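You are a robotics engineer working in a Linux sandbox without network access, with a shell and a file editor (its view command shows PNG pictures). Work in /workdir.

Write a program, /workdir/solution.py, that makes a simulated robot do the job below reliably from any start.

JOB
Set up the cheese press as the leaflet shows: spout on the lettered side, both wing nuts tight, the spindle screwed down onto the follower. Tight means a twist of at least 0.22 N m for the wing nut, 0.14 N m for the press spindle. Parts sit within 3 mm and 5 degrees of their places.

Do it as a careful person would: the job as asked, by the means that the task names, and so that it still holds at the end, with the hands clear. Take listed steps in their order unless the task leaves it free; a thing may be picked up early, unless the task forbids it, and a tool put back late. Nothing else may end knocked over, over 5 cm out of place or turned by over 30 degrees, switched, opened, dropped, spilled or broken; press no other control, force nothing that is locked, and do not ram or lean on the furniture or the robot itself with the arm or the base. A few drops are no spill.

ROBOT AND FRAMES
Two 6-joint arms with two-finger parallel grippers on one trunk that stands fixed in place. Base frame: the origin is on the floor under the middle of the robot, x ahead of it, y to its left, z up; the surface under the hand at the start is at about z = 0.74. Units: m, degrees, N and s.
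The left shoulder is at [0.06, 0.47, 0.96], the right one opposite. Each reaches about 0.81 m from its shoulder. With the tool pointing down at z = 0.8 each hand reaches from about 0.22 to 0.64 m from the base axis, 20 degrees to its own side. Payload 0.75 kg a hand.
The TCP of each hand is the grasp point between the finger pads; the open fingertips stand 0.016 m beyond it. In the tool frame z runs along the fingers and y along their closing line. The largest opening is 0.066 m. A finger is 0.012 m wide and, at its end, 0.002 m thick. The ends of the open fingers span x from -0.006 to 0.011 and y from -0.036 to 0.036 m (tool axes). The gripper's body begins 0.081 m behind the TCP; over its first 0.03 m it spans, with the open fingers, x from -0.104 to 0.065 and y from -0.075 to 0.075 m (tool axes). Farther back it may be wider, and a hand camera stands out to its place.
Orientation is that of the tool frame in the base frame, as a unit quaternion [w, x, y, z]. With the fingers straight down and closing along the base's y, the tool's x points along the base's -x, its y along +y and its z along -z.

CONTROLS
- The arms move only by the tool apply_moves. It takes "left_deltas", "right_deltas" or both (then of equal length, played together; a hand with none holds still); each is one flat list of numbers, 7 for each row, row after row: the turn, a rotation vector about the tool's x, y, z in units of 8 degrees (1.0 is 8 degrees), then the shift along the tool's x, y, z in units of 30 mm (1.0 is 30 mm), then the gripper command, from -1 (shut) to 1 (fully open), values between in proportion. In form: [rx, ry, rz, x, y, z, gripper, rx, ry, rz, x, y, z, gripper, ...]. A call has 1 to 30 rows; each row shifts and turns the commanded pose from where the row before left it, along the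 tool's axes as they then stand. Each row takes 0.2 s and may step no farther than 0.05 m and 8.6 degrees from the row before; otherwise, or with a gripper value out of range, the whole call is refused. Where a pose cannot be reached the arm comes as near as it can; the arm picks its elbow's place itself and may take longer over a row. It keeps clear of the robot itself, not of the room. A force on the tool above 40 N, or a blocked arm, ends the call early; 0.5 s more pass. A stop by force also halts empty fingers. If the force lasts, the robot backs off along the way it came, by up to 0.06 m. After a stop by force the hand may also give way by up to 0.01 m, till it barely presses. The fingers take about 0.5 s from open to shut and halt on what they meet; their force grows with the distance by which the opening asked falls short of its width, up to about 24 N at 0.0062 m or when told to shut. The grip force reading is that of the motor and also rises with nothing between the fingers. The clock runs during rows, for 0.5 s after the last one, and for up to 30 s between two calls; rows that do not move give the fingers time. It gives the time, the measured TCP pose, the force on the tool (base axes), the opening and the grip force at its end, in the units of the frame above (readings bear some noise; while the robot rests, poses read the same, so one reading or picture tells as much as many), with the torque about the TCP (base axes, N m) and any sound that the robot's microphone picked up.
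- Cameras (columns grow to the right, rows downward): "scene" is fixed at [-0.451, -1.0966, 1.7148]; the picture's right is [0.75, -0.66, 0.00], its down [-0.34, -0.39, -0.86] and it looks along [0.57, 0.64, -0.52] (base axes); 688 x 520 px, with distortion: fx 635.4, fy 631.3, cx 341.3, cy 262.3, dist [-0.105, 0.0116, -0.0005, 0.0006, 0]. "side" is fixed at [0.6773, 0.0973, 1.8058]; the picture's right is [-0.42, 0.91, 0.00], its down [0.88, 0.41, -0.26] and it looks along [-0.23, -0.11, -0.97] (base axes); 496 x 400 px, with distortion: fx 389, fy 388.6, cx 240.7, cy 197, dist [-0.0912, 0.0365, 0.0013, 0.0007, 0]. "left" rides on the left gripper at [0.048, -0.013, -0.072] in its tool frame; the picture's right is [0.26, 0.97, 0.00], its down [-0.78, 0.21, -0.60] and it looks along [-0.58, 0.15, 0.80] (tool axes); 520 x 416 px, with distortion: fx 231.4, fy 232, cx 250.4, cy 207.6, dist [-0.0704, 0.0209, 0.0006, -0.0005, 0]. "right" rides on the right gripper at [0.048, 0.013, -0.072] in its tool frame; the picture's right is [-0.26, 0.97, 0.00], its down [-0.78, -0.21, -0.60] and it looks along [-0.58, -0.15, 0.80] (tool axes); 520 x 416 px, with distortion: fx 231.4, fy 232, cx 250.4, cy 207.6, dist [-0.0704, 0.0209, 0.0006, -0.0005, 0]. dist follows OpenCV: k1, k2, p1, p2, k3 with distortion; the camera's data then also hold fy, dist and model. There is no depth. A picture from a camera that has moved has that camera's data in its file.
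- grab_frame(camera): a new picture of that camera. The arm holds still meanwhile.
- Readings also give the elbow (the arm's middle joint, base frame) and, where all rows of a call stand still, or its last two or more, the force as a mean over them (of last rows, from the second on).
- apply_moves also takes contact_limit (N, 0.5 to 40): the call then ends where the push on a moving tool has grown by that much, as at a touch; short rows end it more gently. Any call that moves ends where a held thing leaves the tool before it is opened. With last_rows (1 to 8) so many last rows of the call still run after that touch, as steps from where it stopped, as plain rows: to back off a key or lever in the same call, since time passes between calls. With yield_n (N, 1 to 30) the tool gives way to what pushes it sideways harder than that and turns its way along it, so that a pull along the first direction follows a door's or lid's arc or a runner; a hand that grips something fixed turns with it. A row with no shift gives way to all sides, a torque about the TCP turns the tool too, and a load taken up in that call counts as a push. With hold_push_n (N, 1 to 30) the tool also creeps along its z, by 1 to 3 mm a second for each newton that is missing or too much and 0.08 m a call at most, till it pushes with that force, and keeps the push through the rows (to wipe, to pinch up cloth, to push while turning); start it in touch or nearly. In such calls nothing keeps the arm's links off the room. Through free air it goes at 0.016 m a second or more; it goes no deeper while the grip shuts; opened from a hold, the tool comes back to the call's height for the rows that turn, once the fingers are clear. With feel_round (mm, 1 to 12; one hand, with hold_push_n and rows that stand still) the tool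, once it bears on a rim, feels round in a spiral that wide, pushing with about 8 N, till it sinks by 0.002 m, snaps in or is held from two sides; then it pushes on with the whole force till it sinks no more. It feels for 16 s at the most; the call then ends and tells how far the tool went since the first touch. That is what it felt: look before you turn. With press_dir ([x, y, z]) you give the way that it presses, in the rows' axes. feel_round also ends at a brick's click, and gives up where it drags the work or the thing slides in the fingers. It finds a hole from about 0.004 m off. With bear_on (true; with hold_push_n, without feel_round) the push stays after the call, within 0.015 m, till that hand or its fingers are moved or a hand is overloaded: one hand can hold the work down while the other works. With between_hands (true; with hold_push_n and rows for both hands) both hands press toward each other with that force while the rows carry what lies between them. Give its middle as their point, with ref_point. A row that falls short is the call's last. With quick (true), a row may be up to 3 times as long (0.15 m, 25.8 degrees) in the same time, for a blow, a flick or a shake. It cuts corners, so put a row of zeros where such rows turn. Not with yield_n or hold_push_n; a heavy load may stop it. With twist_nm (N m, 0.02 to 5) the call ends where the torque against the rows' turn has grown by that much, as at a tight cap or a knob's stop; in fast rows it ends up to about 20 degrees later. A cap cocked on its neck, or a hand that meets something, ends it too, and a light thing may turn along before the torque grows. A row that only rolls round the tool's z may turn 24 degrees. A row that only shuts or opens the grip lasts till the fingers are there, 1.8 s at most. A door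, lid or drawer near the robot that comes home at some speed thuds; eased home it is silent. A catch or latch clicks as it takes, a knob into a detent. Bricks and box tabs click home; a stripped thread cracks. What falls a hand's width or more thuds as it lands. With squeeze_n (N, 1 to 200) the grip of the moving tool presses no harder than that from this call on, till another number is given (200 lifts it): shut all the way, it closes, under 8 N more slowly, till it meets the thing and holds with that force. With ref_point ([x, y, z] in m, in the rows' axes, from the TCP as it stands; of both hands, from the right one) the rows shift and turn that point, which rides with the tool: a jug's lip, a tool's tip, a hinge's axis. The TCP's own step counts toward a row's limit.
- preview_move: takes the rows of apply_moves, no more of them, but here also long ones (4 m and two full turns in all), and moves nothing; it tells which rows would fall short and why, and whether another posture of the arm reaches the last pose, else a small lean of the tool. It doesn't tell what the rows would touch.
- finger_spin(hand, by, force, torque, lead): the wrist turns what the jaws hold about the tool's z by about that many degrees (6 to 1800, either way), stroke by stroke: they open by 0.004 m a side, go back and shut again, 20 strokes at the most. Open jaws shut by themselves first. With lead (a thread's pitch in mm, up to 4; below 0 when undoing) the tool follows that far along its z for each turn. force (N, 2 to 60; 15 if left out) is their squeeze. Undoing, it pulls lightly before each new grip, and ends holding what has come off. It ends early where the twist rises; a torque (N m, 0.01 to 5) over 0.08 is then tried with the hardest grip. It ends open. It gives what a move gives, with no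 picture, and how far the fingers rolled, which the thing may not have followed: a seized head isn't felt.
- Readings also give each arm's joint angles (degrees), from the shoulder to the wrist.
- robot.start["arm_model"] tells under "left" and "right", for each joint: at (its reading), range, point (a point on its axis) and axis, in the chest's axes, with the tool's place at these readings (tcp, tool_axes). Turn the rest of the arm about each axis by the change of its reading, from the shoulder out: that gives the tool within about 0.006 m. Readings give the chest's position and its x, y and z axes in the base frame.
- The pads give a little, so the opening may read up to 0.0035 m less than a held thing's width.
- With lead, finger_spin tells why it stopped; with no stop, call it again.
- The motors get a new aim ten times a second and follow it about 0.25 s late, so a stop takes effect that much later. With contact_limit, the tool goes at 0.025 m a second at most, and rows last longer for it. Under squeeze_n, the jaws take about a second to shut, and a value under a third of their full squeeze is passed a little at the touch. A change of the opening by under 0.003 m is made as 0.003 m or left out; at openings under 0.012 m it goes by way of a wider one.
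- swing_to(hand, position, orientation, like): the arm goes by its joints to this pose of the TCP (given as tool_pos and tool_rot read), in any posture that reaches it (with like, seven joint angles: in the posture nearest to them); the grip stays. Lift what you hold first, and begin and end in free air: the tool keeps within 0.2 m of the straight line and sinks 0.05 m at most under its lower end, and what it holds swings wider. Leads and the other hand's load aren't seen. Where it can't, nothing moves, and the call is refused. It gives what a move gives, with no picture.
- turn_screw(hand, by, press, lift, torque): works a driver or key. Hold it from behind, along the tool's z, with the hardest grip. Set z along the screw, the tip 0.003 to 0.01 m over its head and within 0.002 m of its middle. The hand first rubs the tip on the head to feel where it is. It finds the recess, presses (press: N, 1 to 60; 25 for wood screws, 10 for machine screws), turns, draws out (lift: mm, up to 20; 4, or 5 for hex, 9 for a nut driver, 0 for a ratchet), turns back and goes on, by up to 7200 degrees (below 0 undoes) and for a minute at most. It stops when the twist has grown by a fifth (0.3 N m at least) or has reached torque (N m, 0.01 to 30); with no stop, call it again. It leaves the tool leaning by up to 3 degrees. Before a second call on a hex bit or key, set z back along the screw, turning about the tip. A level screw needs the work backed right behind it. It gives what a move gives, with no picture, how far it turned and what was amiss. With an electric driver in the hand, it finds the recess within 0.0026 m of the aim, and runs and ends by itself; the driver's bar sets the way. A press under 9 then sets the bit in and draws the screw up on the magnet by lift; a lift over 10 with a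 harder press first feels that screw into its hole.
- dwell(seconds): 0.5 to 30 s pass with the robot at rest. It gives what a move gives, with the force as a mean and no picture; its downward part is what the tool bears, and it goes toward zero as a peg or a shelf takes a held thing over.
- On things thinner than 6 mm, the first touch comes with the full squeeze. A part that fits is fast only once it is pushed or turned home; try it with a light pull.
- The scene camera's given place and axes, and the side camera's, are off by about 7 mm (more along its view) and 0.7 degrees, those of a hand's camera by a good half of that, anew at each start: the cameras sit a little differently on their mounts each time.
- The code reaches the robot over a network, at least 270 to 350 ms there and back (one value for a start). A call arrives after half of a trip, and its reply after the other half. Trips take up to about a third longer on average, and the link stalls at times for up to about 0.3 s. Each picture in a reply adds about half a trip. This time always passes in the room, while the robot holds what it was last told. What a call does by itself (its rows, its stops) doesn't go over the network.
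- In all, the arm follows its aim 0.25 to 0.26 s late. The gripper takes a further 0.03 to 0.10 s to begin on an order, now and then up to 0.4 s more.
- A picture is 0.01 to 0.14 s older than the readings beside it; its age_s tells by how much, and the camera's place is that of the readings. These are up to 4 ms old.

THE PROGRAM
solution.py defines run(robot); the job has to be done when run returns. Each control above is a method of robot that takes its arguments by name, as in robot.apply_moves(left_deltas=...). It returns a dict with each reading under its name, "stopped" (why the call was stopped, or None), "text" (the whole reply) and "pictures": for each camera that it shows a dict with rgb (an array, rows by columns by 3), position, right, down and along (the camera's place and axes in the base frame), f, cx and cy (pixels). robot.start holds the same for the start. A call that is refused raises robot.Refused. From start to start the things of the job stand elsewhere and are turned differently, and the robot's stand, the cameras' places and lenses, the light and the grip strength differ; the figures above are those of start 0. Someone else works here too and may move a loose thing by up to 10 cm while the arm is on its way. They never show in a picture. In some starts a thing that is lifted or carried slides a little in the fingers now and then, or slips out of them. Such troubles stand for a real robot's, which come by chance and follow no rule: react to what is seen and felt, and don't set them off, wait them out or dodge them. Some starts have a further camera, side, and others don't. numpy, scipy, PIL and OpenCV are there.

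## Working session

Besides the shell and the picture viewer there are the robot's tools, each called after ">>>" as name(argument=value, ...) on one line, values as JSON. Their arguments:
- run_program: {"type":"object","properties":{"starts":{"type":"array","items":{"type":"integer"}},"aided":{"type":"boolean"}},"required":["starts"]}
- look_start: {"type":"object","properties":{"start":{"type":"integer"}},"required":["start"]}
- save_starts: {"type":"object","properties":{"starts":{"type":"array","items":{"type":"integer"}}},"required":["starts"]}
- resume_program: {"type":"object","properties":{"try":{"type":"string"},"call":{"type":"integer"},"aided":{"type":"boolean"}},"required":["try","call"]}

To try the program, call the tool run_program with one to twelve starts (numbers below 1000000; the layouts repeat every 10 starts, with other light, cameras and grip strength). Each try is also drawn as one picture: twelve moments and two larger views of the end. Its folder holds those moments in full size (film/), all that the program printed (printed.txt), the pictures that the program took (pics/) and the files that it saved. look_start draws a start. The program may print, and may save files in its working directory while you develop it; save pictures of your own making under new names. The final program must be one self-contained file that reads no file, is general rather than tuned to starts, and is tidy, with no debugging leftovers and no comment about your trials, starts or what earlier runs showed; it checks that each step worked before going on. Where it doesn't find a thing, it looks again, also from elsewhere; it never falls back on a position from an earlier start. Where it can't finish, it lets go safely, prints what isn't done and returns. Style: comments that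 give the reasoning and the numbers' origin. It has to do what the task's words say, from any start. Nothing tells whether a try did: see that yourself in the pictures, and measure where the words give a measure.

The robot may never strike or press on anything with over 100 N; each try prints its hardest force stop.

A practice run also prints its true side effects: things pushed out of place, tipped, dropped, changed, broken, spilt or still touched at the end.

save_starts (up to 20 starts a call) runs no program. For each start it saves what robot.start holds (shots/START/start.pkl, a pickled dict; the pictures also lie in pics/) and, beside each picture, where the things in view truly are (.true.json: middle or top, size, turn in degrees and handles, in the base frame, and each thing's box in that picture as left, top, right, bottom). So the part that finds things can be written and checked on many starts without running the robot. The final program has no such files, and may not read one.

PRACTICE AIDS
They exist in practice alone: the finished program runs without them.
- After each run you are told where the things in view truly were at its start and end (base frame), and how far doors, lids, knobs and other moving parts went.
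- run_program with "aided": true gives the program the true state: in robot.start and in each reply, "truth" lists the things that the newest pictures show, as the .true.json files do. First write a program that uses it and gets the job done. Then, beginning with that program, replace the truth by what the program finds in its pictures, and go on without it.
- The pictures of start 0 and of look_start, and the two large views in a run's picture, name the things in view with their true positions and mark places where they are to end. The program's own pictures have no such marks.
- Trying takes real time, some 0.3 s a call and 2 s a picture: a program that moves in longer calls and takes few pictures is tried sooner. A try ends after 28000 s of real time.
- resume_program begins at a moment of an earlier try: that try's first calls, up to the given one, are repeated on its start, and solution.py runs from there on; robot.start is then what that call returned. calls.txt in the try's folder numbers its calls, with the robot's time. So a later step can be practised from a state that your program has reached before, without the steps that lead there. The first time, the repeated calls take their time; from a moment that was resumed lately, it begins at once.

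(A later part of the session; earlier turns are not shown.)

```bash
cd /workdir; wc -l src/*; cat src/a_geometry.py src/b_shapes.py
```

```text
   130 src/a_geometry.py
   264 src/b_shapes.py
   265 src/c_view.py
   238 src/d_hand.py
   163 src/e_find.py
   100 src/f_scene.py
   265 src/f_sight.py
    90 src/g_skills.py
   104 src/h_drag.py
    64 src/i_parts.py
   156 src/j_job.py
   236 src/k_press.py
    84 src/l_run.py
  2159 total
"""Sets up the cheese press with two soft arms and their hand cameras."""
import contextlib
import functools
import itertools
from collections import namedtuple

import cv2
import numpy as np
from scipy.spatial import ConvexHull, cKDTree
from scipy.spatial.transform import Rotation

# ---------------------------------------------------------------- geometry
# Poses are 4x4 matrices. A twist is a small shift (m) and turn (rad) in one 6-vector.

X, Y, Z = np.eye(3)
TABLE = 0.74
inv = np.linalg.inv
norm = np.linalg.norm


class Trouble(Exception):
    """A step did not work; the text says what was seen."""


def shift(*offset):
    pose = np.eye(4)
    pose[:3, 3] = np.ravel(offset)
    return pose


def turn(axis, degrees):
    pose = np.eye(4)
    pose[:3, :3] = cv2.Rodrigues(np.radians(degrees) * np.asarray(axis, float))[0]
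    return pose


def raised(pose, height):
    return shift(0, 0, height) @ pose


def place(pose, points):
    return points @ pose[:3, :3].T + pose[:3, 3]


def nudged(pose, twist):
    """The pose shifted, and turned about its own origin, in the axes that it is given in."""
    result = turn(twist[3:], np.degrees(1)) @ pose
    result[:3, 3] = pose[:3, 3] + twist[:3]
    return result


def twist_between(start, end):
    return np.r_[end[:3, 3] - start[:3, 3], Rotation.from_matrix(end[:3, :3] @ start[:3, :3].T).as_rotvec()]


def cross_matrix(v):
    return np.array([[0, -v[2], v[1]], [v[2], 0, -v[0]], [-v[1], v[0], 0]])


def spread(mm, degrees):
    """Standard deviations of a twist; each argument is one number or one for each axis."""
    return np.r_[np.ones(3) * mm / 1000, np.ones(3) * np.radians(degrees)]


def heading(vector):
    return np.degrees(np.arctan2(vector[1], vector[0]))


def angle_between(a, b):
    return np.degrees(np.arctan2(norm(np.cross(a, b)), a @ b))


def wrapped(degrees, period=360):
    return (degrees + period / 2) % period - period / 2


def pointing(azimuth, lean, roll=0):
    """A tool that points down, leans by so much towards the azimuth and is then rolled about its fingers."""
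    return turn(Z, azimuth) @ turn(Y, 180 - lean) @ turn(Z, roll)


# -------------------------------------------------------------- kinematics
# Link lengths and joint ranges are those of robot.start["arm_model"]. The six angles are waist, shoulder,
# elbow, forearm roll, wrist pitch and wrist roll. The left arm reads its three roll joints with the other sign.

SHOULDER = {'left': np.array([0.06, 0.47, 0.96]), 'right': np.array([0.06, -0.47, 0.96])}
JOINT_SIGN = {'left': np.array([-1, 1, 1, -1, 1, -1]), 'right': np.ones(6)}
JOINT_AXES = (Z, Y, Y, Z, Y, Z)
LINKS = np.array([[0, 0, 0], [0.06, 0, 0.3], [0, 0, 0.3], [0, 0, 0], [0, 0, 0], [0, 0, 0.1997]])
# Some degrees inside the ranges. Elbow and wrist pitch also stay off their stretched, singular positions.
JOINT_LOW = np.array([-120, -90, 30, -165, 12, -168])
JOINT_HIGH = np.array([120, 66, 165, 165, 120, 168])


def chain(side, angles):
    """The joints' axes, a point on each, and the tool's pose."""
    pose, axes, points = shift(SHOULDER[side]), [], []
    for axis, angle, link in zip(JOINT_AXES, angles, LINKS):
        axes.append(pose[:3, :3] @ axis)
        points.append(pose[:3, 3])
        pose = pose @ turn(axis, angle) @ shift(link)
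    return np.array(axes), np.array(points), pose


def joint_angles(side, tool):
    """The angles with the elbow up and the wrist bent down, or None beyond the arm's reach."""
    upper, fore = norm(LINKS[1]), norm(LINKS[2])
    wrist = place(tool, -LINKS[5]) - SHOULDER[side]
    cosine = (wrist @ wrist - upper ** 2 - fore ** 2) / (2 * upper * fore)
    if abs(cosine) > 1:
        return None
    bend, crook = np.arccos(cosine), np.arctan2(LINKS[1, 0], LINKS[1, 2])
    lean = np.arctan2(norm(wrist[:2]), wrist[2]) - np.arctan2(fore * np.sin(bend), upper + fore * cosine)
    rest = (turn(Z, heading(wrist)) @ turn(Y, np.degrees(lean + bend))).T @ tool
    return np.r_[heading(wrist), np.degrees([lean - crook, bend + crook]), heading(rest[:2, 2]),
                 angle_between(rest[:3, 2], Z), heading([-rest[2, 0], rest[2, 1]])]


def gravity_torques(side, angles):
    """Rough N m on each joint from upper arm, forearm and gripper; they only scale the sag."""
    axes, points, tool = chain(side, angles)
    masses = ((0.8, 0.3 * points[1] + 0.7 * points[2], 1), (0.75, 0.4 * points[2] + 0.6 * points[3], 2),
              (0.9, place(tool, np.array([-0.01, 0, -0.115])), 5))
    torques = np.zeros(6)
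    for mass, centre, last in masses:
        lever = centre - points[:last + 1]
        torques[:last + 1] += 9.81 * mass * (lever[:, 0] * axes[:last + 1, 1] - lever[:, 1] * axes[:last + 1, 0])
    return torques


# ------------------------------------------------------------------ shapes

class Shape:
    """A rigid thing made of convex blocks and upright rings, with points along the edges that pictures show."""
    # A fit is trusted if this part of the points lies on edges of the picture; in a wrong place it is 0.1 to 0.4.
    trust = 0.58

    def __init__(self, step):
        self.step = step
        self.edge_points = self.edge_ways = self.skin = np.zeros((0, 3))
        self.blocks, self.rings, self.rounding = [], [], None

    def _edges(self, points, ways, seen):
        self.skin = np.vstack([self.skin, points])
        if seen:
            self.edge_points = np.vstack([self.edge_points, points])
            self.edge_ways = np.vstack([self.edge_ways, ways])

    def line(self, start, end, seen=True):
        way = np.subtract(end, start)
        count = max(2, round(norm(way) / self.step))
        self._edges(start + np.outer((np.arange(count) + 0.5) / count, way), np.tile(way / norm(way), (count, 1)), seen)
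        return self

    def circle(self, z, radius, x=0, y=0, seen=True):
        angles = np.linspace(0, 2 * np.pi, max(12, int(2 * np.pi * radius / self.step)), endpoint=False)
        out = np.c_[np.cos(angles), np.sin(angles), 0 * angles]
        self._edges([x, y, z] + radius * out, np.cross(Z, out), seen)
        return self

    def block(self, *layers, seen=True):
        """The convex body through these polygons, which have equally many corners."""
        layers = np.array(layers, float)
        for start, end in itertools.chain(zip(layers.reshape(-1, 3), np.roll(layers, 1, 1).reshape(-1, 3)),
                                          zip(layers[:-1].reshape(-1, 3), layers[1:].reshape(-1, 3))):
            self.line(start, end, seen)
        self.skin = np.vstack([self.skin, *layers])
        self.blocks.append(np.unique(ConvexHull(layers.reshape(-1, 3)).equations.round(7), axis=0))
        return self

    def box(self, xs, ys, zs, seen=True):
        corners = (xs[0], ys[0]), (xs[1], ys[0]), (xs[1], ys[1]), (xs[0], ys[1])
        return self.block(*[[(x, y, z) for x, y in corners] for z in zs], seen=seen)

    def ring(self, zs, radius, bore=0, x=0, y=0, rims=(True, True), seen=True):
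        for z, rim in zip(zs, rims):
            for r in filter(None, (radius, bore)):
                self.circle(z, r, x, y, seen and rim)
        for out in (X, Y, -X, -Y):
            self.line([x, y, zs[0]] + radius * out, [x, y, zs[1]] + radius * out, seen=False)
        self.rings.append((x, y, *zs, radius, bore, seen))
        return self

    def without(self, test):
        keep = ~test(*self.edge_points.T)
        self.edge_points, self.edge_ways = self.edge_points[keep], self.edge_ways[keep]
        return self

    def outline(self, eye):
        """Edge points and their directions, with the rings' outlines as they are seen from the eye."""
        points, ways = [self.edge_points], [self.edge_ways]
        for x, y, low, high, radius, _, seen in self.rings:
            if seen:
                count = max(2, round((high - low) / self.step))
                towards = np.arctan2(eye[1] - y, eye[0] - x)
                half = np.arccos(min(1, radius / (np.hypot(eye[0] - x, eye[1] - y) + 1e-9)))
                for angle in (towards - half, towards + half):
                    foot = [x + radius * np.cos(angle), y + radius * np.sin(angle), low]
                    points.append(foot + np.outer((np.arange(count) + 0.5) / count, (high - low) * Z))
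                    ways.append(np.tile(Z, (count, 1)))
        return np.vstack(points), np.vstack(ways)

    def rounded(self, points, ways, eye):
        """Moves the points on the first block's edges to where these show if they are rounded off."""
        if not self.rounding:
            return points
        planes = self.blocks[0]
        out = (abs(points @ planes[:, :3].T + planes[:, 3]) < 1e-6) @ planes[:, :3]
        grazing = np.cross(ways, eye - points)
        grazing *= np.sign((grazing * out).sum(1, keepdims=True)) / norm(grazing, axis=1, keepdims=True)
        shows = np.where((grazing * out).sum(1, keepdims=True) > 1, grazing, out / np.sqrt(2))
        return points + self.rounding * (shows - out) * (norm(out, axis=1, keepdims=True) > 1.2)

    def hides(self, points, eye, grow=-0.0002):
        """Which points have the shape, grown by so much, between themselves and the eye."""
        way = eye - points + 1e-9
        hidden = np.zeros(len(points), bool)
        for planes in self.blocks:
            rate = way @ planes[:, :3].T
            cut = (grow - planes[:, 3] - points @ planes[:, :3].T) / rate
            hidden |= np.where(rate > 0, cut, 1).min(1, initial=1) > np.where(rate < 0, cut, 0).max(1, initial=0)
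        flat = (way[:, :2] ** 2).sum(1)
        for x, y, low, high, radius, bore, _ in self.rings:
            ends = (np.array([[low - grow], [high + grow]]) - points[:, 2]) / way[:, 2]
            out = points[:, :2] - [x, y]
            nearest = -(out * way[:, :2]).sum(1) / flat
            miss = (out ** 2).sum(1) / flat - nearest ** 2
            outer, inner = (np.sqrt(np.maximum(r ** 2 / flat - miss, 0)) for r in (radius + grow, max(bore - grow, 0)))
            enter = np.maximum(np.maximum(ends.min(0), 0), nearest - outer)
            leave = np.minimum(np.minimum(ends.max(0), 1), nearest + outer)
            hidden |= (leave > enter) & ((not bore) | (enter < nearest - inner) | (leave > nearest + inner))
        return hidden

    def distance(self, points):
        """How far the nearest of the points is outside (below 0: inside); a little too low at corners."""
        least = [(points @ planes[:, :3].T + planes[:, 3]).max(1).min() for planes in self.blocks]
        for x, y, low, high, radius, bore, _ in self.rings:
            out = np.hypot(points[:, 0] - x, points[:, 1] - y)
            across = np.maximum(out - radius, bore - out) if bore else out - radius
            least.append(np.maximum(across, np.maximum(low - points[:, 2], points[:, 2] - high)).min())
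        return min(least)

    def done(self):
        self.middle = (self.skin.min(0) + self.skin.max(0)) / 2
        self.radius = norm(self.skin - self.middle, axis=1).max()
        return self


def clearance(shape, pose, other, other_pose, enough=0.03):
    apart = norm(place(pose, shape.middle) - place(other_pose, other.middle)) - shape.radius - other.radius
    if apart > enough:
        return apart
    relative = inv(other_pose) @ pose
    return min(other.distance(place(relative, shape.skin)), shape.distance(place(inv(relative), other.skin)))


# The parts' sizes, measured in close pictures. Each has its origin in the middle of its underside, z up.
ROD_X, ROD_TOP, ROD_RADIUS = 0.095, 0.2055, 0.004
BASE_HALF, BASE_TOP = (0.12, 0.08), 0.035
TUBE_LENGTH, BAR_HEIGHT, WASHER_HEIGHT, SPINDLE_LENGTH = 0.124, 0.02, 0.004, 0.074
BOARD_TOP, SPOUT_LENGTH = 0.01, 0.1046
BOARD_HALF, STANDS, STAND_TOP = (0.11, 0.09), ((-0.08, -0.057), (-0.01, -0.057)), 0.02
PLATES = {'base': (BASE_HALF, BASE_TOP), 'board': (BOARD_HALF, BOARD_TOP)}
SIGNS = (-1, 1)


def both(half):
    return -half, half


def base_shape():
    """It stands on hidden feet. The lettering, and so the spout, is on the side of -y. Rods and pegs taper."""
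    shape = Shape(0.006).box(both(BASE_HALF[0]), both(BASE_HALF[1]), (0.005, BASE_TOP))
    shape.rounding = 0.0025
    for sign in SIGNS:
        shape.ring((BASE_TOP, 0.2015), ROD_RADIUS, x=sign * ROD_X, rims=(True, False))
        shape.ring((0.2015, ROD_TOP), 0.003, x=sign * ROD_X, seen=False)
        for other in SIGNS:
            shape.ring((BASE_TOP, 0.043), 0.0038, x=sign * 0.0475, y=other * 0.0475, rims=(True, False))
            shape.ring((0.043, 0.047), 0.002, x=sign * 0.0475, y=other * 0.0475, seen=False)
    return shape


def tip_shape():
    """A rod's threaded end, with the origin at its top."""
    shape = Shape(0.002).ring((-0.025, -0.003), 0.0039, rims=(False, False))
    return shape.ring((-0.003, 0), 0.0029, seen=False).circle(0, 0.0029)


def tray_shape():
    """A round dish with four nubs that centre the mold; its wall is open towards the spout, along -y."""
    shape = Shape(0.004).ring((0.002, 0.0198), 0.062, 0.0588, rims=(False, True)).circle(0.0018, 0.062)
    for sign in SIGNS:
        shape.box((sign * 0.0112, sign * 0.0137), (-SPOUT_LENGTH, -0.06), (0.0018, 0.02))
        for other in SIGNS:
            shape.ring((0.003, 0.0095), 0.0028, x=sign * 0.037, y=other * 0.037, rims=(False, False))
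    shape.without(lambda x, y, z: (abs(x) < 0.016) & (y < 0) & (y > -0.0621))
    return shape.ring((0, 0.003), 0.061, seen=False).box(both(0.0137), (-SPOUT_LENGTH, -0.06), (0.0018, 0.003), seen=False)


def mold_shape():
    """It is filled with curd up to 58 mm."""
    shape = Shape(0.005).ring((0.058, 0.085), 0.048, 0.0448, rims=(False, True)).circle(0.0016, 0.048)
    return shape.ring((0, 0.0584), 0.048, rims=(False, False)).circle(0.0584, 0.0445)


def follower_shape():
    shape = Shape(0.004).ring((0, 0.008), 0.0435).ring((0.008, 0.0425), 0.0178, rims=(True, False))
    return shape.ring((0.0425, 0.045), 0.0155, seen=False).circle(0.045, 0.0155)


def crossbar_shape():
    shape = Shape(0.005).box(both(0.115), both(0.017), (0, BAR_HEIGHT))
    for x, radius in ((-ROD_X, 0.0045), (ROD_X, 0.0045), (0, 0.0068), (0, 0.011)):
        shape.circle(BAR_HEIGHT, radius, x)
    return shape


def nut_shape():
    """The wings lie along x."""
    shape = Shape(0.0025).ring((0, 0.014), 0.0085, 0.00415)
    wing = (0.0084, 0.0031), (0.0206, 0.0094), (0.0225, 0.021), (0.0144, 0.0222), (0.0084, 0.0146)
    for sign in SIGNS:
        shape.block(*[[(sign * x, y, z) for x, z in wing] for y in both(0.0015)])
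    return shape


def spindle_shape():
    """A plain pilot, the thread, and an eight-sided knob with flats that face x and y. Its black edges hardly show."""
    shape = Shape(0.003).ring((0, 0.003), 0.003, rims=(True, False)).ring((0.003, 0.026), 0.0042, rims=(False, False))
    shape.ring((0.026, 0.0535), 0.0052, rims=(False, False))
    shape.trust = 0.48
    corners = np.array([place(turn(Z, 22.5 + 45 * k), X) for k in range(8)]) / np.cos(np.radians(22.5))
    knob = (0.0535, 0.0145), (0.0571, 0.0205), (0.071, 0.0205), (SPINDLE_LENGTH, 0.0173)
    return shape.block(*[corners * half + z * Z for z, half in knob])


def board_shape():
    """The parts board with the spindle's holder, the two stands that the washers lie on and the tubes' pegs."""
    shape = Shape(0.007).box(both(BOARD_HALF[0]), both(BOARD_HALF[1]), (0, BOARD_TOP))
    shape.box((0.052, 0.088), (0.032, 0.068), (BOARD_TOP, 0.045)).circle(0.045, 0.007, 0.07, 0.05)
    for x, y in STANDS:
        shape.box((x - 0.005, x + 0.005), (y - 0.013, y + 0.013), (BOARD_TOP, STAND_TOP), seen=False)
        shape.ring((BOARD_TOP, 0.038), 0.0035, x=x, y=0.055, seen=False)
    return shape


def leaflet_shape():
    """An A3 sheet that leans back on its stand; the origin is the middle of its foot."""
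    shape = Shape(0.012).block(*[[(x, 0, 0), (x, 0.134, 0.265), (x, 0.193, 0)] for x in both(0.21)])
    return shape.without(lambda x, y, z: y > 0.51 * z + 0.002)


SHAPES = {kind: shape.done() for kind, shape in {
    'base': base_shape(), 'tip': tip_shape(), 'tray': tray_shape(), 'mold': mold_shape(), 'follower': follower_shape(),
    'tube': Shape(0.004).ring((0, TUBE_LENGTH), 0.01, 0.0043), 'crossbar': crossbar_shape(),
    'washer': Shape(0.002).ring((0, WASHER_HEIGHT), 0.013, 0.00436), 'nut': nut_shape(),
    'spindle': spindle_shape(), 'board': board_shape(), 'leaflet': leaflet_shape()}.items()}

# A finger in the tool frame as (z, x from, x to, thickness), from the hand pictures and the robot's description.
TIP, PAD_X = 0.0162, 0.003  # where the fingers end, and their middle there
FINGER = (TIP, -0.0013, 0.0087, 0.002), (-0.02, -0.0145, 0.0155, 0.0172), (-0.07, -0.032, 0.027, 0.04)
# The finger's edges that the hand camera sees against the room; y counts outwards from the pad.
FINGER_EDGES = (((0.0087, -0.0001, 0.0165), (-0.0013, -0.0004, 0.0158)),
                ((-0.0013, -0.0004, 0.0158), (-0.0233, 0.0057, -0.045)),
                ((0.0087, -0.0001, 0.0165), (0.0155, 0.0172, -0.02)))


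@functools.lru_cache(100)
def fingers_shape(gap):
    shape = Shape(0.006)
    for sign in SIGNS:
        shape.block(*[[(x, sign * (gap / 2 + y), z) for x, y in ((back, 0), (front, 0), (front, thick), (back, thick))]
                      for z, back, front, thick in FINGER], seen=False)
    return shape.done()


def finger_edges(gap):
    shape = Shape(0.003)
    for sign, ends in itertools.product(SIGNS, FINGER_EDGES):
        shape.line(*[np.array([x, sign * (gap / 2 + y), z]) for x, y, z in ends])
    return shape.done()


# The gripper behind the fingers: rail, motor, the bracket on one side and the camera on the other.
GRIPPER = (Shape(0.012).box(both(0.035), both(0.075), (-0.14, -0.07)).box(both(0.04), both(0.04), (-0.23, -0.14))
           .box((-0.11, -0.03), both(0.035), (-0.16, -0.1)).box((0.03, 0.07), both(0.035), (-0.11, -0.058)).done())

# What belongs to the robot's place: its platform, the arms' feet, and the wall behind the table.
PLATFORM_EDGE = 0.185
ROOM = (Shape(1).box((-0.4, PLATFORM_EDGE), both(0.6), (0.5, 0.81)).box((0.92, 1.2), both(1), (0.5, 2))
        .ring((0.8, 1.02), 0.09, 0, *SHOULDER['left'][:2]).ring((0.8, 1.02), 0.09, 0, *SHOULDER['right'][:2]).done())
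```

```bash
cd /workdir; cat src/c_view.py
```

```text
# ---------------------------------------------------------------- pictures

# The best twist; what the picture alone says of it, in information form; how many edge points, and what part fit.
Fit = namedtuple('Fit', 'twist information pull points quality')
NO_FIT = Fit(np.zeros(6), np.zeros((6, 6)), np.zeros(6), 0, 0)
EDGE_WAYS = 8
BORDER = 64


class View:
    """One picture of a hand camera. Its pose is kept up to date by the filter."""

    def __init__(self, picture, camera):
        self.camera = camera
        self.image = cv2.GaussianBlur(picture['rgb'].astype(np.float32), (0, 0), 0.6)
        self.size = np.array(self.image.shape[1::-1])
        self.focal = np.array([picture['f'], picture.get('fy', picture['f'])])
        self.centre = np.array([picture['cx'], picture['cy']])
        self.distortion = np.array(picture.get('dist', np.zeros(5)), float)
        self.covered = np.zeros(self.image.shape[:2], bool)
        self.maps, self.fits = {}, {}

    @property
    def eye(self):
        return self.camera.pose[:3, 3]

    def project(self, points):
        """Pixels of the points; those behind or far beside the camera come out beside the picture."""
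        local = place(inv(self.camera.pose), points)
        x, y = np.moveaxis(np.clip(local[..., :2] / np.maximum(local[..., 2:], 1e-6), -2, 2), -1, 0)
        k1, k2, p1, p2, k3 = self.distortion
        r2 = x * x + y * y
        radial = 1 + r2 * (k1 + r2 * (k2 + r2 * k3))
        return self.centre + self.focal * np.stack([x * radial + 2 * p1 * x * y + p2 * (r2 + 2 * x * x),
                                                    y * radial + 2 * p2 * x * y + p1 * (r2 + 2 * y * y)], -1)

    def rays(self, pixels):
        plane = cv2.undistortPoints(((pixels - self.centre) / self.focal).reshape(-1, 1, 2), np.eye(3), self.distortion)
        return np.c_[plane[:, 0], np.ones(len(plane))] @ self.camera.pose[:3, :3].T

    def at_height(self, pixels, z):
        rays = self.rays(np.asarray(pixels, float))
        return self.eye + rays * (z - self.eye[2]) / np.minimum(rays[:, 2:], -1e-3)

    def cover(self, shape, pose):
        """Marks the pixels that show this shape (the fingers), so that its edges are not taken for a part's."""
        columns, rows = (np.arange(2, n, 4.0) for n in self.size)
        far = self.eye + self.rays(np.stack(np.meshgrid(columns, rows), -1))
        hidden = shape.hides(place(inv(pose), far), place(inv(pose), self.eye), 0.0005)
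        self.covered = cv2.resize(hidden.reshape(len(rows), -1).astype(np.float32), self.size) > 0.2

    def free(self, pixels):
        index = np.clip(pixels.round().astype(int), 0, self.size - 1)
        return ((pixels > 3) & (pixels < self.size - 4)).all(-1) & ~self.covered[index[..., 1], index[..., 0]]

    def sample(self, pixels, layer=None):
        flat = pixels.reshape(len(pixels), -1, 2).astype(np.float32)
        values = cv2.remap(self.image if layer is None else layer, flat, None, cv2.INTER_LINEAR,
                           borderMode=cv2.BORDER_REPLICATE)
        return values.reshape(pixels.shape[:-1] + values.shape[2:])

    def outline(self, shape, pose, blockers=()):
        """The shape's visible edge points in the room, their pixels and the edges' normals in the picture."""
        eye = place(inv(pose), self.eye)
        local, ways = shape.outline(eye)
        points = place(pose, shape.rounded(local, ways, eye))
        pixels = self.project(points)
        seen = np.flatnonzero(self.free(pixels))
        seen = seen[~shape.hides(local[seen], eye)]
        for other, other_pose in blockers:
            seen = seen[~other.hides(place(inv(other_pose), points[seen]), place(inv(other_pose), self.eye), 0.0005)]
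        along = self.project(points[seen] + 1e-4 * ways[seen] @ pose[:3, :3].T) - pixels[seen]
        along /= norm(along, axis=1, keepdims=True) + 1e-12
        return points[seen], pixels[seen], along[:, ::-1] * [1, -1]

    def flow(self, points, about):
        """How the points' pixels move with a twist about that point: (points, 2, 6)."""
        steps = np.stack([self.project(points + 1e-6 * axis) - self.project(points) for axis in (X, Y, Z)], -1) * 1e6
        return np.concatenate([steps, np.cross((points - about)[:, None], steps)], -1)

    def nearest_edges(self, pixels, normals, reach):
        """For each pixel the offset along its normal to the most likely edge, and that edge's contrast."""
        offsets = np.arange(-reach - 1, reach + 1.01, 0.5)
        track = pixels[:, None] + normals[:, None] * offsets[:, None]
        colours = sum(self.sample(track + k * normals[:, None, ::-1] * [1, -1]) for k in (-1, 0, 1)) / 3
        slope = norm(colours[:, 2:] - colours[:, :-2], axis=2)
        before, here, after = slope[:, :-2], slope[:, 1:-1], slope[:, 2:]
        found = offsets[2:-2] + np.clip(0.25 * (before - after) / np.minimum(before - 2 * here + after, -1e-6), -1, 1)
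        # Contrast counts against the brightness; the 25 keeps the grain of dark places from passing as edges.
        contrast = (here >= before) * (here > after) * here / (colours[:, 2:-2].mean(2) + 25)
        best = np.arange(len(pixels)), (np.minimum(contrast, 0.25) * np.exp(-(found / reach) ** 2)).argmax(1)
        return found[best], contrast[best]

    def edge_maps(self, level=0):
        """For each of some directions, how near every pixel is to such an edge (0 to 255), with a border.

        With each level the edges are spread twice as wide."""
        if level not in self.maps:
            if level:
                size = 2 ** level + 1
                maps = [cv2.blur(cv2.dilate(edge, np.ones((size - 2, size - 2))), (size, size)) for edge in self.edge_maps(level - 1)]
            else:
                gx, gy = (cv2.Sobel(self.image, -1, *order) / 8 for order in ((1, 0), (0, 1)))
                slopes = [norm(gx * float(np.cos(a)) + gy * float(np.sin(a)), axis=2) for a in np.arange(EDGE_WAYS) * np.pi / EDGE_WAYS]
                edges = [10 * (slopes[k] - slopes[k - EDGE_WAYS // 2]) / (self.image.mean(2) + 25) for k in range(EDGE_WAYS)]
                maps = [self.bordered(cv2.GaussianBlur(np.clip(edge, 0, 1), (0, 0), 1.0), 0.15) for edge in edges]
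            self.maps[level] = np.array(maps)
        return self.maps[level]

    def bordered(self, layer, unknown):
        return (255 * np.pad(np.where(self.covered, unknown, layer), BORDER, constant_values=unknown)).astype(np.uint8)

    def index(self, pixels):
        return np.clip(pixels.round().astype(int) + BORDER, 0, self.size + 2 * BORDER - 1)

    def colours(self):
        """Every pixel's colour against the green table's; where little of that shows, as this camera last saw it."""
        if 'colours' not in self.maps:
            red, green, blue = np.moveaxis(np.log(self.image + 8), -1, 0)
            colours = np.dstack([red - green, blue - green, green])
            pixels = self.project(np.mgrid[0.22:0.8:0.01, -0.6:0.6:0.01, TABLE:1].reshape(3, -1).T)
            table = colours[tuple(pixels[self.free(pixels)].round().astype(int).T[::-1])]
            table = table[(table[:, 0] < -0.07) & (table[:, 1] < 0)]
            if len(table) > 150 or not hasattr(self.camera, 'table'):
                self.camera.table = np.median(table, 0)
            self.maps['colours'] = colours - self.camera.table
        return self.maps['colours']

    def edge_scores(self, pixels, normals, level=0):
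        index = self.index(pixels)
        way = np.round(np.arctan2(normals[..., 1], normals[..., 0]) / np.pi * EDGE_WAYS).astype(int) % EDGE_WAYS
        return self.edge_maps(level)[way, index[..., 1], index[..., 0]].mean(-1) / 255

    def fit(self, shape, pose, covariance, blockers=()):
        """The twist of the shape that lays its edges on the picture's, given how uncertain the pose is."""
        root = np.linalg.cholesky(covariance + 1e-12 * np.eye(6))
        points, pixels, normals = self.outline(shape, pose, blockers)
        if len(points) < 12:
            return NO_FIT
        some = slice(0, None, len(points) // 150 + 1)
        pixels, normals, flow = pixels[some], normals[some], self.flow(points[some], pose[:3, 3]) @ root
        doubt = np.percentile(norm(np.einsum('ni,nij->nj', normals, flow), axis=1), 70)
        fits, draw = [], np.random.default_rng(0)
        while len(fits) < (4 if doubt > 1 else 1) and all(fit.quality < 0.9 for _, fit in fits):
            # Where the edges may be pixels away, draw likely twists and home in on those that score best.
            best, width = np.zeros((1, 6)), 1.3 * (doubt > 1)
            while width * doubt > 0.4:
                tries = np.vstack([best, best[draw.integers(len(best), size=900)] + width * draw.normal(size=(900, 6))])
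                level = int(np.clip(np.log2(width * doubt) - len(fits) % 2 - 0.5, 0, 3))
                scores = self.edge_scores(pixels + np.moveaxis(flow @ tries.T, -1, 0), normals, level)
                best, width = tries[np.argsort(0.004 * (tries ** 2).sum(1) - scores)[:12]], 0.6 * width
            units, fit = self.refine(shape, pose, root, best[0], blockers)
            fits.append((fit.quality - 0.004 * units @ units, fit))
        return max(fits, key=lambda scored: scored[0])[1]

    def refine(self, shape, pose, root, units, blockers):
        """Gauss-Newton with ever shorter searches, in units of the prior's spread.

        Neighbouring points share their errors, so all together count as no more than 20 measurements of 0.5 px."""
        for reach in (4, 3, 3, 2, 2):
            points, pixels, normals = self.outline(shape, nudged(pose, root @ units), blockers)
            if len(points) < 12:
                return units, NO_FIT
            rows = np.einsum('ni,nij->nj', normals, self.flow(points, pose[:3, 3] + (root @ units)[:3]))
            offsets, contrast = self.nearest_edges(pixels, normals, reach)
            weights = np.clip(contrast / 0.1, 0, 1) * (contrast > 0.03) / (1 + (offsets / (0.3 * reach)) ** 2) ** 2
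            weights *= min(1, 20 / (weights.sum() + 1e-9)) / 0.5 ** 2
            information = rows.T @ (rows * weights[:, None])
            pull = information @ root @ units + rows.T @ (weights * offsets)
            units = np.linalg.solve(np.eye(6) + root.T @ information @ root, root.T @ pull)
        return units, Fit(root @ units, information, pull, len(points), np.mean((abs(offsets) < 1) & (contrast > 0.03)))


# ------------------------------------------------------------------ filter

class Thing:
    """Something with a pose in its parent's frame. Its errors are a twist in the parent's axes."""
    unknowns, lost = 6, False

    def __init__(self, name, shape=None, parent=None, local=np.eye(4)):
        self.name, self.shape, self.parent, self.local = name, shape, parent, local

    @property
    def pose(self):
        return self.parent.pose @ self.local if self.parent else self.local

    def effect(self, about):
        """The twist about that point of the room which each of the unknowns causes."""
        axes = self.parent.pose[:3, :3] if self.parent else np.eye(3)
        return np.block([[axes, cross_matrix(self.pose[:3, 3] - about) @ axes], [np.zeros((3, 3)), axes]])

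    def correct(self, step):
        self.local = nudged(self.local, step)


class Linkage(Thing):
    """An arm's true tool pose. Each joint is off its reading by an offset, a sag and a play that gravity takes up."""
    unknowns = 18
    # In degrees, and degrees for each N m: the sizes that the robot's description and calibration pictures give.
    SPREAD = np.array([1, 1, 1, 2.5, 2.5, 2.5, 0, 0.06, 0.1, 0.6, 0.6, 0.6, 0, 0, 0, 0.12, 0.12, 0.12])

    def __init__(self, side):
        super().__init__(side + ' arm')
        self.side, self.errors = side, np.zeros(18)

    def basis(self, angles):
        torques = gravity_torques(self.side, angles)
        return np.hstack([np.eye(6), np.diag(torques), np.diag(np.tanh(torques / 0.05))])

    def set(self, angles):
        self.angles, self.terms = angles, self.basis(angles)
        self.correct(0)

    def effect(self, about):
        return np.radians(np.hstack([np.cross(self.axes, about - self.pivots), self.axes]).T) @ self.terms

    def correct(self, step):
        self.errors = self.errors + step
        self.axes, self.pivots, self.local = chain(self.side, self.angles + self.terms @ self.errors)


class Filter:
    """One Kalman filter for both arms' errors, the cameras' mounts and all parts' poses."""

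    def __init__(self):
        self.slots, self.covariance = {}, np.zeros((0, 0))

    def put(self, thing, deviations):
        """Takes the thing in, or forgets how it was measured; it is now known this well."""
        if thing not in self.slots:
            self.slots[thing] = slice(len(self.covariance), len(self.covariance) + thing.unknowns)
            self.covariance = np.pad(self.covariance, (0, thing.unknowns))
        self.fade(thing, 0, deviations)
        return thing

    def fade(self, thing, keep, deviations):
        slot = self.slots[thing]
        self.covariance[slot] *= keep
        self.covariance[:, slot] *= keep
        self.covariance[slot, slot] += np.diag(np.square(deviations))

    def effect(self, thing, about):
        matrix = np.zeros((6, len(self.covariance)))
        while thing:
            matrix[:, self.slots[thing]] = thing.effect(about)
            thing = thing.parent
        return matrix

    def relative(self, thing, other):
        """How the unknowns move the thing against the other, and the covariance of that twist."""
        about = thing.pose[:3, 3]
        matrix = self.effect(thing, about) - self.effect(other, about)
        return matrix, matrix @ self.covariance @ matrix.T

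    def learn(self, thing, other, fit):
        """Takes in a fit of the thing against the other."""
        matrix, covariance = self.relative(thing, other)
        shared = self.covariance @ matrix.T
        gain = shared @ inv(np.eye(6) + fit.information @ covariance)
        self.covariance -= gain @ fit.information @ shared.T
        self.covariance = (self.covariance + self.covariance.T) / 2
        for each, slot in self.slots.items():
            each.correct(gain[slot] @ fit.pull)
```

```bash
cd /workdir; cat src/d_hand.py
```

```text
# ------------------------------------------------------------------- hands

# What the joint errors do not explain: it changes over about 25 degrees of joint travel.
HAND_SLACK = spread([0.7, 0.7, 0.9], [0.25, 0.25, 0.15])
MOUNT_SLACK = spread(3, 0.4)
FULL_GAP = 0.066
# A command never runs farther ahead of a joint than this (degrees); the motors are at their limit by then.
MOST_TRAIL = 2.5
# Degrees that each joint gives for each N m, from the readings while the hand pushes on something fixed.
GIVE = np.array([0.75, 0.2, 0.24, 0.74, 1.5, 5.5])


def camera_pose(picture):
    pose = shift(picture['position'])
    pose[:3, :3] = Rotation.from_matrix(np.array([picture[axis] for axis in ('right', 'down', 'along')]).T).as_matrix()
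    return pose


class Hand(Thing):
    """One arm with its gripper and camera. Poses are true ones; angles are as the motors read them."""

    def __init__(self, robot, belief, side):
        super().__init__(side, GRIPPER, belief.put(Linkage(side), Linkage.SPREAD))
        self.robot, self.belief, self.side = robot, belief, side
        belief.put(self, HAND_SLACK)
        self.parent.set(self.read_angles(robot.start))
        self.take(robot.start)
        mount = inv(self.read_pose(robot.start)) @ camera_pose(robot.start['pictures'][side])
        self.camera = belief.put(Thing(side + ' camera', None, self, mount), MOUNT_SLACK)
        self.command, self.opening = self.angles - self.friction(self.angles)[0], self.gap
        self.held = self.grasp = None

    @property
    def angles(self):
        return self.parent.angles

    def read_pose(self, reply):
        pose = shift(reply[self.side + '_tool_pos'])
        pose[:3, :3] = Rotation.from_quat(np.roll(reply[self.side + '_tool_rot'], -1)).as_matrix()
        return pose

    def read_angles(self, reply):
        """From the tool's pose, which is read more finely than the joints are."""
        coarse = np.delete(reply[self.side + '_joint angles'], 2) * JOINT_SIGN[self.side]
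        fine = joint_angles(self.side, self.read_pose(reply))
        return fine if fine is not None and abs(fine - coarse).max() < 3 else coarse

    def take(self, reply):
        self.moved_to(self.read_angles(reply))
        self.gap = reply[self.side + '_finger_gap']
        self.force, self.torque = (np.array(reply[self.side + key]) for key in ('_wrist_force', '_ft_torque'))

    def moved_to(self, angles):
        travel = abs(angles - self.angles).max()
        keep = np.exp(-travel / 25 - 0.04 * min(travel, 1))
        self.local = nudged(np.eye(4), keep * twist_between(np.eye(4), self.local))
        self.belief.fade(self, keep, np.sqrt(1 - keep ** 2) * HAND_SLACK)
        self.parent.set(angles)

    def picture(self):
        view = View(self.robot.grab_frame(camera=self.side)['pictures'][self.side], self.camera)
        view.hand, view.angles = self, self.angles
        if self.gap > 0.055 and not self.held:
            self.sight_fingers(view)
        view.cover(fingers_shape(round(self.gap, 3)), self.pose)
        return view

    def sight_fingers(self, view):
        """The open fingers tell where on the gripper the camera sits."""
        covariance = self.belief.relative(self, self.camera)[1]
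        if covariance[:3, :3].trace() > 0.0005 ** 2:
            fit = view.fit(finger_edges(self.gap), self.pose, covariance)
            if fit.quality > 0.6:
                self.belief.learn(self, self.camera, fit)

    def aim(self, pose):
        """The motor angles that bring the tool truly to the pose, or None."""
        angles = joint_angles(self.side, pose @ inv(self.local))
        if angles is None or (angles < JOINT_LOW).any() or (angles > JOINT_HIGH).any():
            return None
        return angles - self.parent.basis(angles) @ self.parent.errors

    def friction(self, angles):
        """A joint rests within a band round its command: the band's middle and half width, in degrees."""
        torques = gravity_torques(self.side, angles)
        return (np.array([0, 0.45, 0.45, 0, 0, 0]) + np.array([0, 0.07, 0, 2, 0.5, 0]) * torques,
                np.array([0.12, 0.35, 0.42, 0.27, 0.27, 0.22]) + np.array([0, 0.055, 0, 0, 0, 0]) * abs(torques))

    def send(self, commands, openings=(), **options):
        """Commands these motor angles one after the other. Returns why the robot stopped early, or None."""
        rows, last = [], chain(self.side, self.command)[2]
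        for command, opening in itertools.zip_longest(commands, openings, fillvalue=self.opening):
            pose = chain(self.side, command)[2]
            step = twist_between(np.eye(4), inv(last) @ pose).round(9)
            rows.append([*np.degrees(step[3:]) / 8, *step[:3] / 0.03, 2 * opening / FULL_GAP - 1])
            last = pose
        for first in range(0, len(rows), 30):
            deltas = np.clip(rows[first:first + 30], -9, [9] * 6 + [1]).ravel().tolist()
            try:
                reply = self.robot.apply_moves(**{self.side + '_deltas': deltas}, **options)
            except self.robot.Refused as refusal:
                raise Trouble(f'a move was refused: {refusal}') from refusal
            self.take(reply)
            stopped = reply['stopped']
            self.command = self.angles - self.friction(self.angles)[0] if stopped else commands[first:first + 30][-1]
            if self.held and self.gap < self.grasp.width / 2:
                self.held.lost = True
                raise Trouble(f'the {self.held.name} slipped out of the fingers')
            if stopped:
                return stopped
        return None

    def follow(self, path, touching=False, **options):
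        """Moves through these motor angles, leading each joint by the friction that it has to overcome.

        In free air the command ends in the middle of the friction band, where the joints do not creep."""
        middle, half = self.friction(self.angles)
        start = last = self.angles
        trail, commands = np.clip(start - self.command - middle, -MOST_TRAIL, MOST_TRAIL), []
        for angles in path:
            middle, half = self.friction(angles)
            way = np.sign(angles - last)
            due = np.clip(abs(angles - last) / 0.06 - 0.3, 0, 1) * (-way * trail < half)
            trail = trail + due * (-way * half - trail)
            commands.append(angles - middle - trail)
            last = angles
        commands += [commands[-1]] * 2 + [last - middle] * (not touching)
        stopped = self.send(subdivided([self.command] + commands, self.side), **options)
        if not stopped and not touching:
            # Only changes of the command matter, so loads and model errors are dropped from the reckoning here.
            trail = np.where(abs(self.angles - start) > 2, 0, self.angles - self.command - middle)
            self.command = self.angles - middle - np.clip(trail, -half, half)
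        return stopped

    def line(self, goal, step=0.012):
        """Motor angles along the straight way to the pose."""
        start = self.pose
        twist = twist_between(start, goal)
        count = int(max(norm(twist[:3]) / step, np.degrees(norm(twist[3:])) / 4)) + 1
        path = [self.aim(nudged(start, twist * k / count)) for k in range(1, count + 1)]
        if path[-1] is None:
            raise Trouble(f'the {self.side} hand does not reach {goal[:3, 3].round(3)}')
        return [angles for angles in path if angles is not None]

    def move(self, goal, step=0.012, **options):
        return self.follow(self.line(goal, step), **options)

    def settle(self, goal, within=0.001, point=np.zeros(3), tries=6):
        """Corrects until that point of the tool is so near its goal; the joints stick and slip by about 1 mm."""
        for _ in range(tries):
            error = twist_between(self.pose @ shift(point), goal @ shift(point))
            if norm(error[:3]) < within and np.degrees(norm(error[3:])) < max(0.8, 500 * within):
                return True
            if self.move(goal):
                break
        return False

    def sinking(self):
        """The degrees by which the joints turn while the tool sinks by 2 mm."""
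        return self.line(raised(self.pose, -0.002))[-1] - self.line(self.pose)[-1]

    def dab(self, goal, ways, rise):
        """Rises to so far over the pose and comes down to it, with the joints arriving in these ways (1 or -1).

        Where the tool lands then repeats to about 0.4 mm, so a miss can be allowed for."""
        heights = np.linspace(rise, 0, int(rise / 0.002) + 1)
        path = np.array([self.line(raised(goal, height), 1)[-1] for height in heights])
        # 0.3 degrees take every joint through its play; that is made up in the first third of the way down.
        path -= 0.3 * ways * np.clip(3 * heights / rise - 2, 0, 1)[:, None]
        lifted = self.line(raised(self.pose, max(0, goal[2, 3] + rise - self.pose[2, 3])), 0.004)
        return self.follow([*lifted, path[0], *path], touching=True)

    def levers(self):
        """The torque on each joint for each N that pushes the tool up."""
        axes, pivots, tool = chain(self.side, self.angles)
        return np.cross(axes, tool[:3, 3] - pivots)[:, 2]

    def loaded(self, angles, force):
        """The command with which the arm sinks to these angles against that force, without wandering sideways."""
        middle, half = self.friction(angles)
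        return angles - middle + np.clip(self.sinking() / 0.06, -1, 1) * half - GIVE * self.levers() * force

    def press(self, goal, most, slack=0.0):
        """Goes on straight down to the pose, pushing with up to about so many N; returns the height that is left.

        Within the slack of the goal, a stall is taken for the end."""
        stiffness = 1 / np.radians(GIVE @ self.levers() ** 2)
        lead = self.command - self.loaded(self.angles, 0)
        force, drift = 0, np.zeros(3)
        for _ in range(80):
            height = self.pose[2, 3] - goal[2, 3]
            # A step that is not followed adds 6 N at the most.
            step = min(min(most, 6) / stiffness, height + slack + 0.001)
            angles = self.line(shift(-drift) @ raised(goal, height - step))[-1]
            stopped = self.send(np.linspace(self.command, self.loaded(angles, force) + lead, 4)[1:])
            error = (self.pose - goal)[:3, 3]
            missed = step - (height - error[2])
            force, drift = max(0, force + 0.7 * stiffness * missed), np.clip(drift + 0.5 * error, -0.006, 0.006) * [1, 1, 0]
            say('  press', (error * 1000).round(1), round(force, 1), self.force, self.gap)
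            # The force reading holds up to 6 N of the joints' friction.
            if stopped or max(force, self.force[2] - 6) > most or error[2] < (slack if missed > 0.8 * step else 0.0005 - slack):
                break
        return error[2]

    def relax(self):
        """Takes back what the command has run ahead of the arm while it touched something."""
        self.send(subdivided([self.command, self.angles - self.friction(self.angles)[0]], self.side))

    def grip(self, opening, squeeze=200):
        self.opening = min(opening, FULL_GAP)
        return self.send([self.command], squeeze_n=squeeze)

    def rolled(self, start, end, step):
        """Commands that roll the wrist from one angle to another, in rows of so many degrees."""
        count = max(1, int(np.ceil(abs(end - start) / step - 1e-6)))
        return [np.r_[self.command[:5], angle] for angle in np.linspace(start, end, count + 1)[1:]]

    def stroke(self, start, end, opening):
        """Lets go, rolls back to the start, grips again and rolls forward till the end or till the twist rises.

        A stop comes 0.25 s late, so the way forward is slow."""
        back = self.rolled(self.command[5], start, 24)
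        # The wrist is two rows late; a row that only works the fingers lasts till they are there.
        self.opening = 0
        return self.send([self.command, *back, *back[-1:] * 2, *self.rolled(start, end, 12)],
                         [opening] * (len(back) + 2), twist_nm=0.1)


def subdivided(path, side):
    """The path after its first point, with points put in so that no row exceeds 35 mm or 7.5 degrees."""
    result = []
    for start, end in zip(path, path[1:]):
        twist = twist_between(chain(side, start)[2], chain(side, end)[2])
        count = int(max(norm(twist[:3]) / 0.035, np.degrees(norm(twist[3:])) / 7.5, abs(end - start).max() / 12)) + 1
        result += list(np.linspace(start, end, count + 1)[1:])
    return result
```

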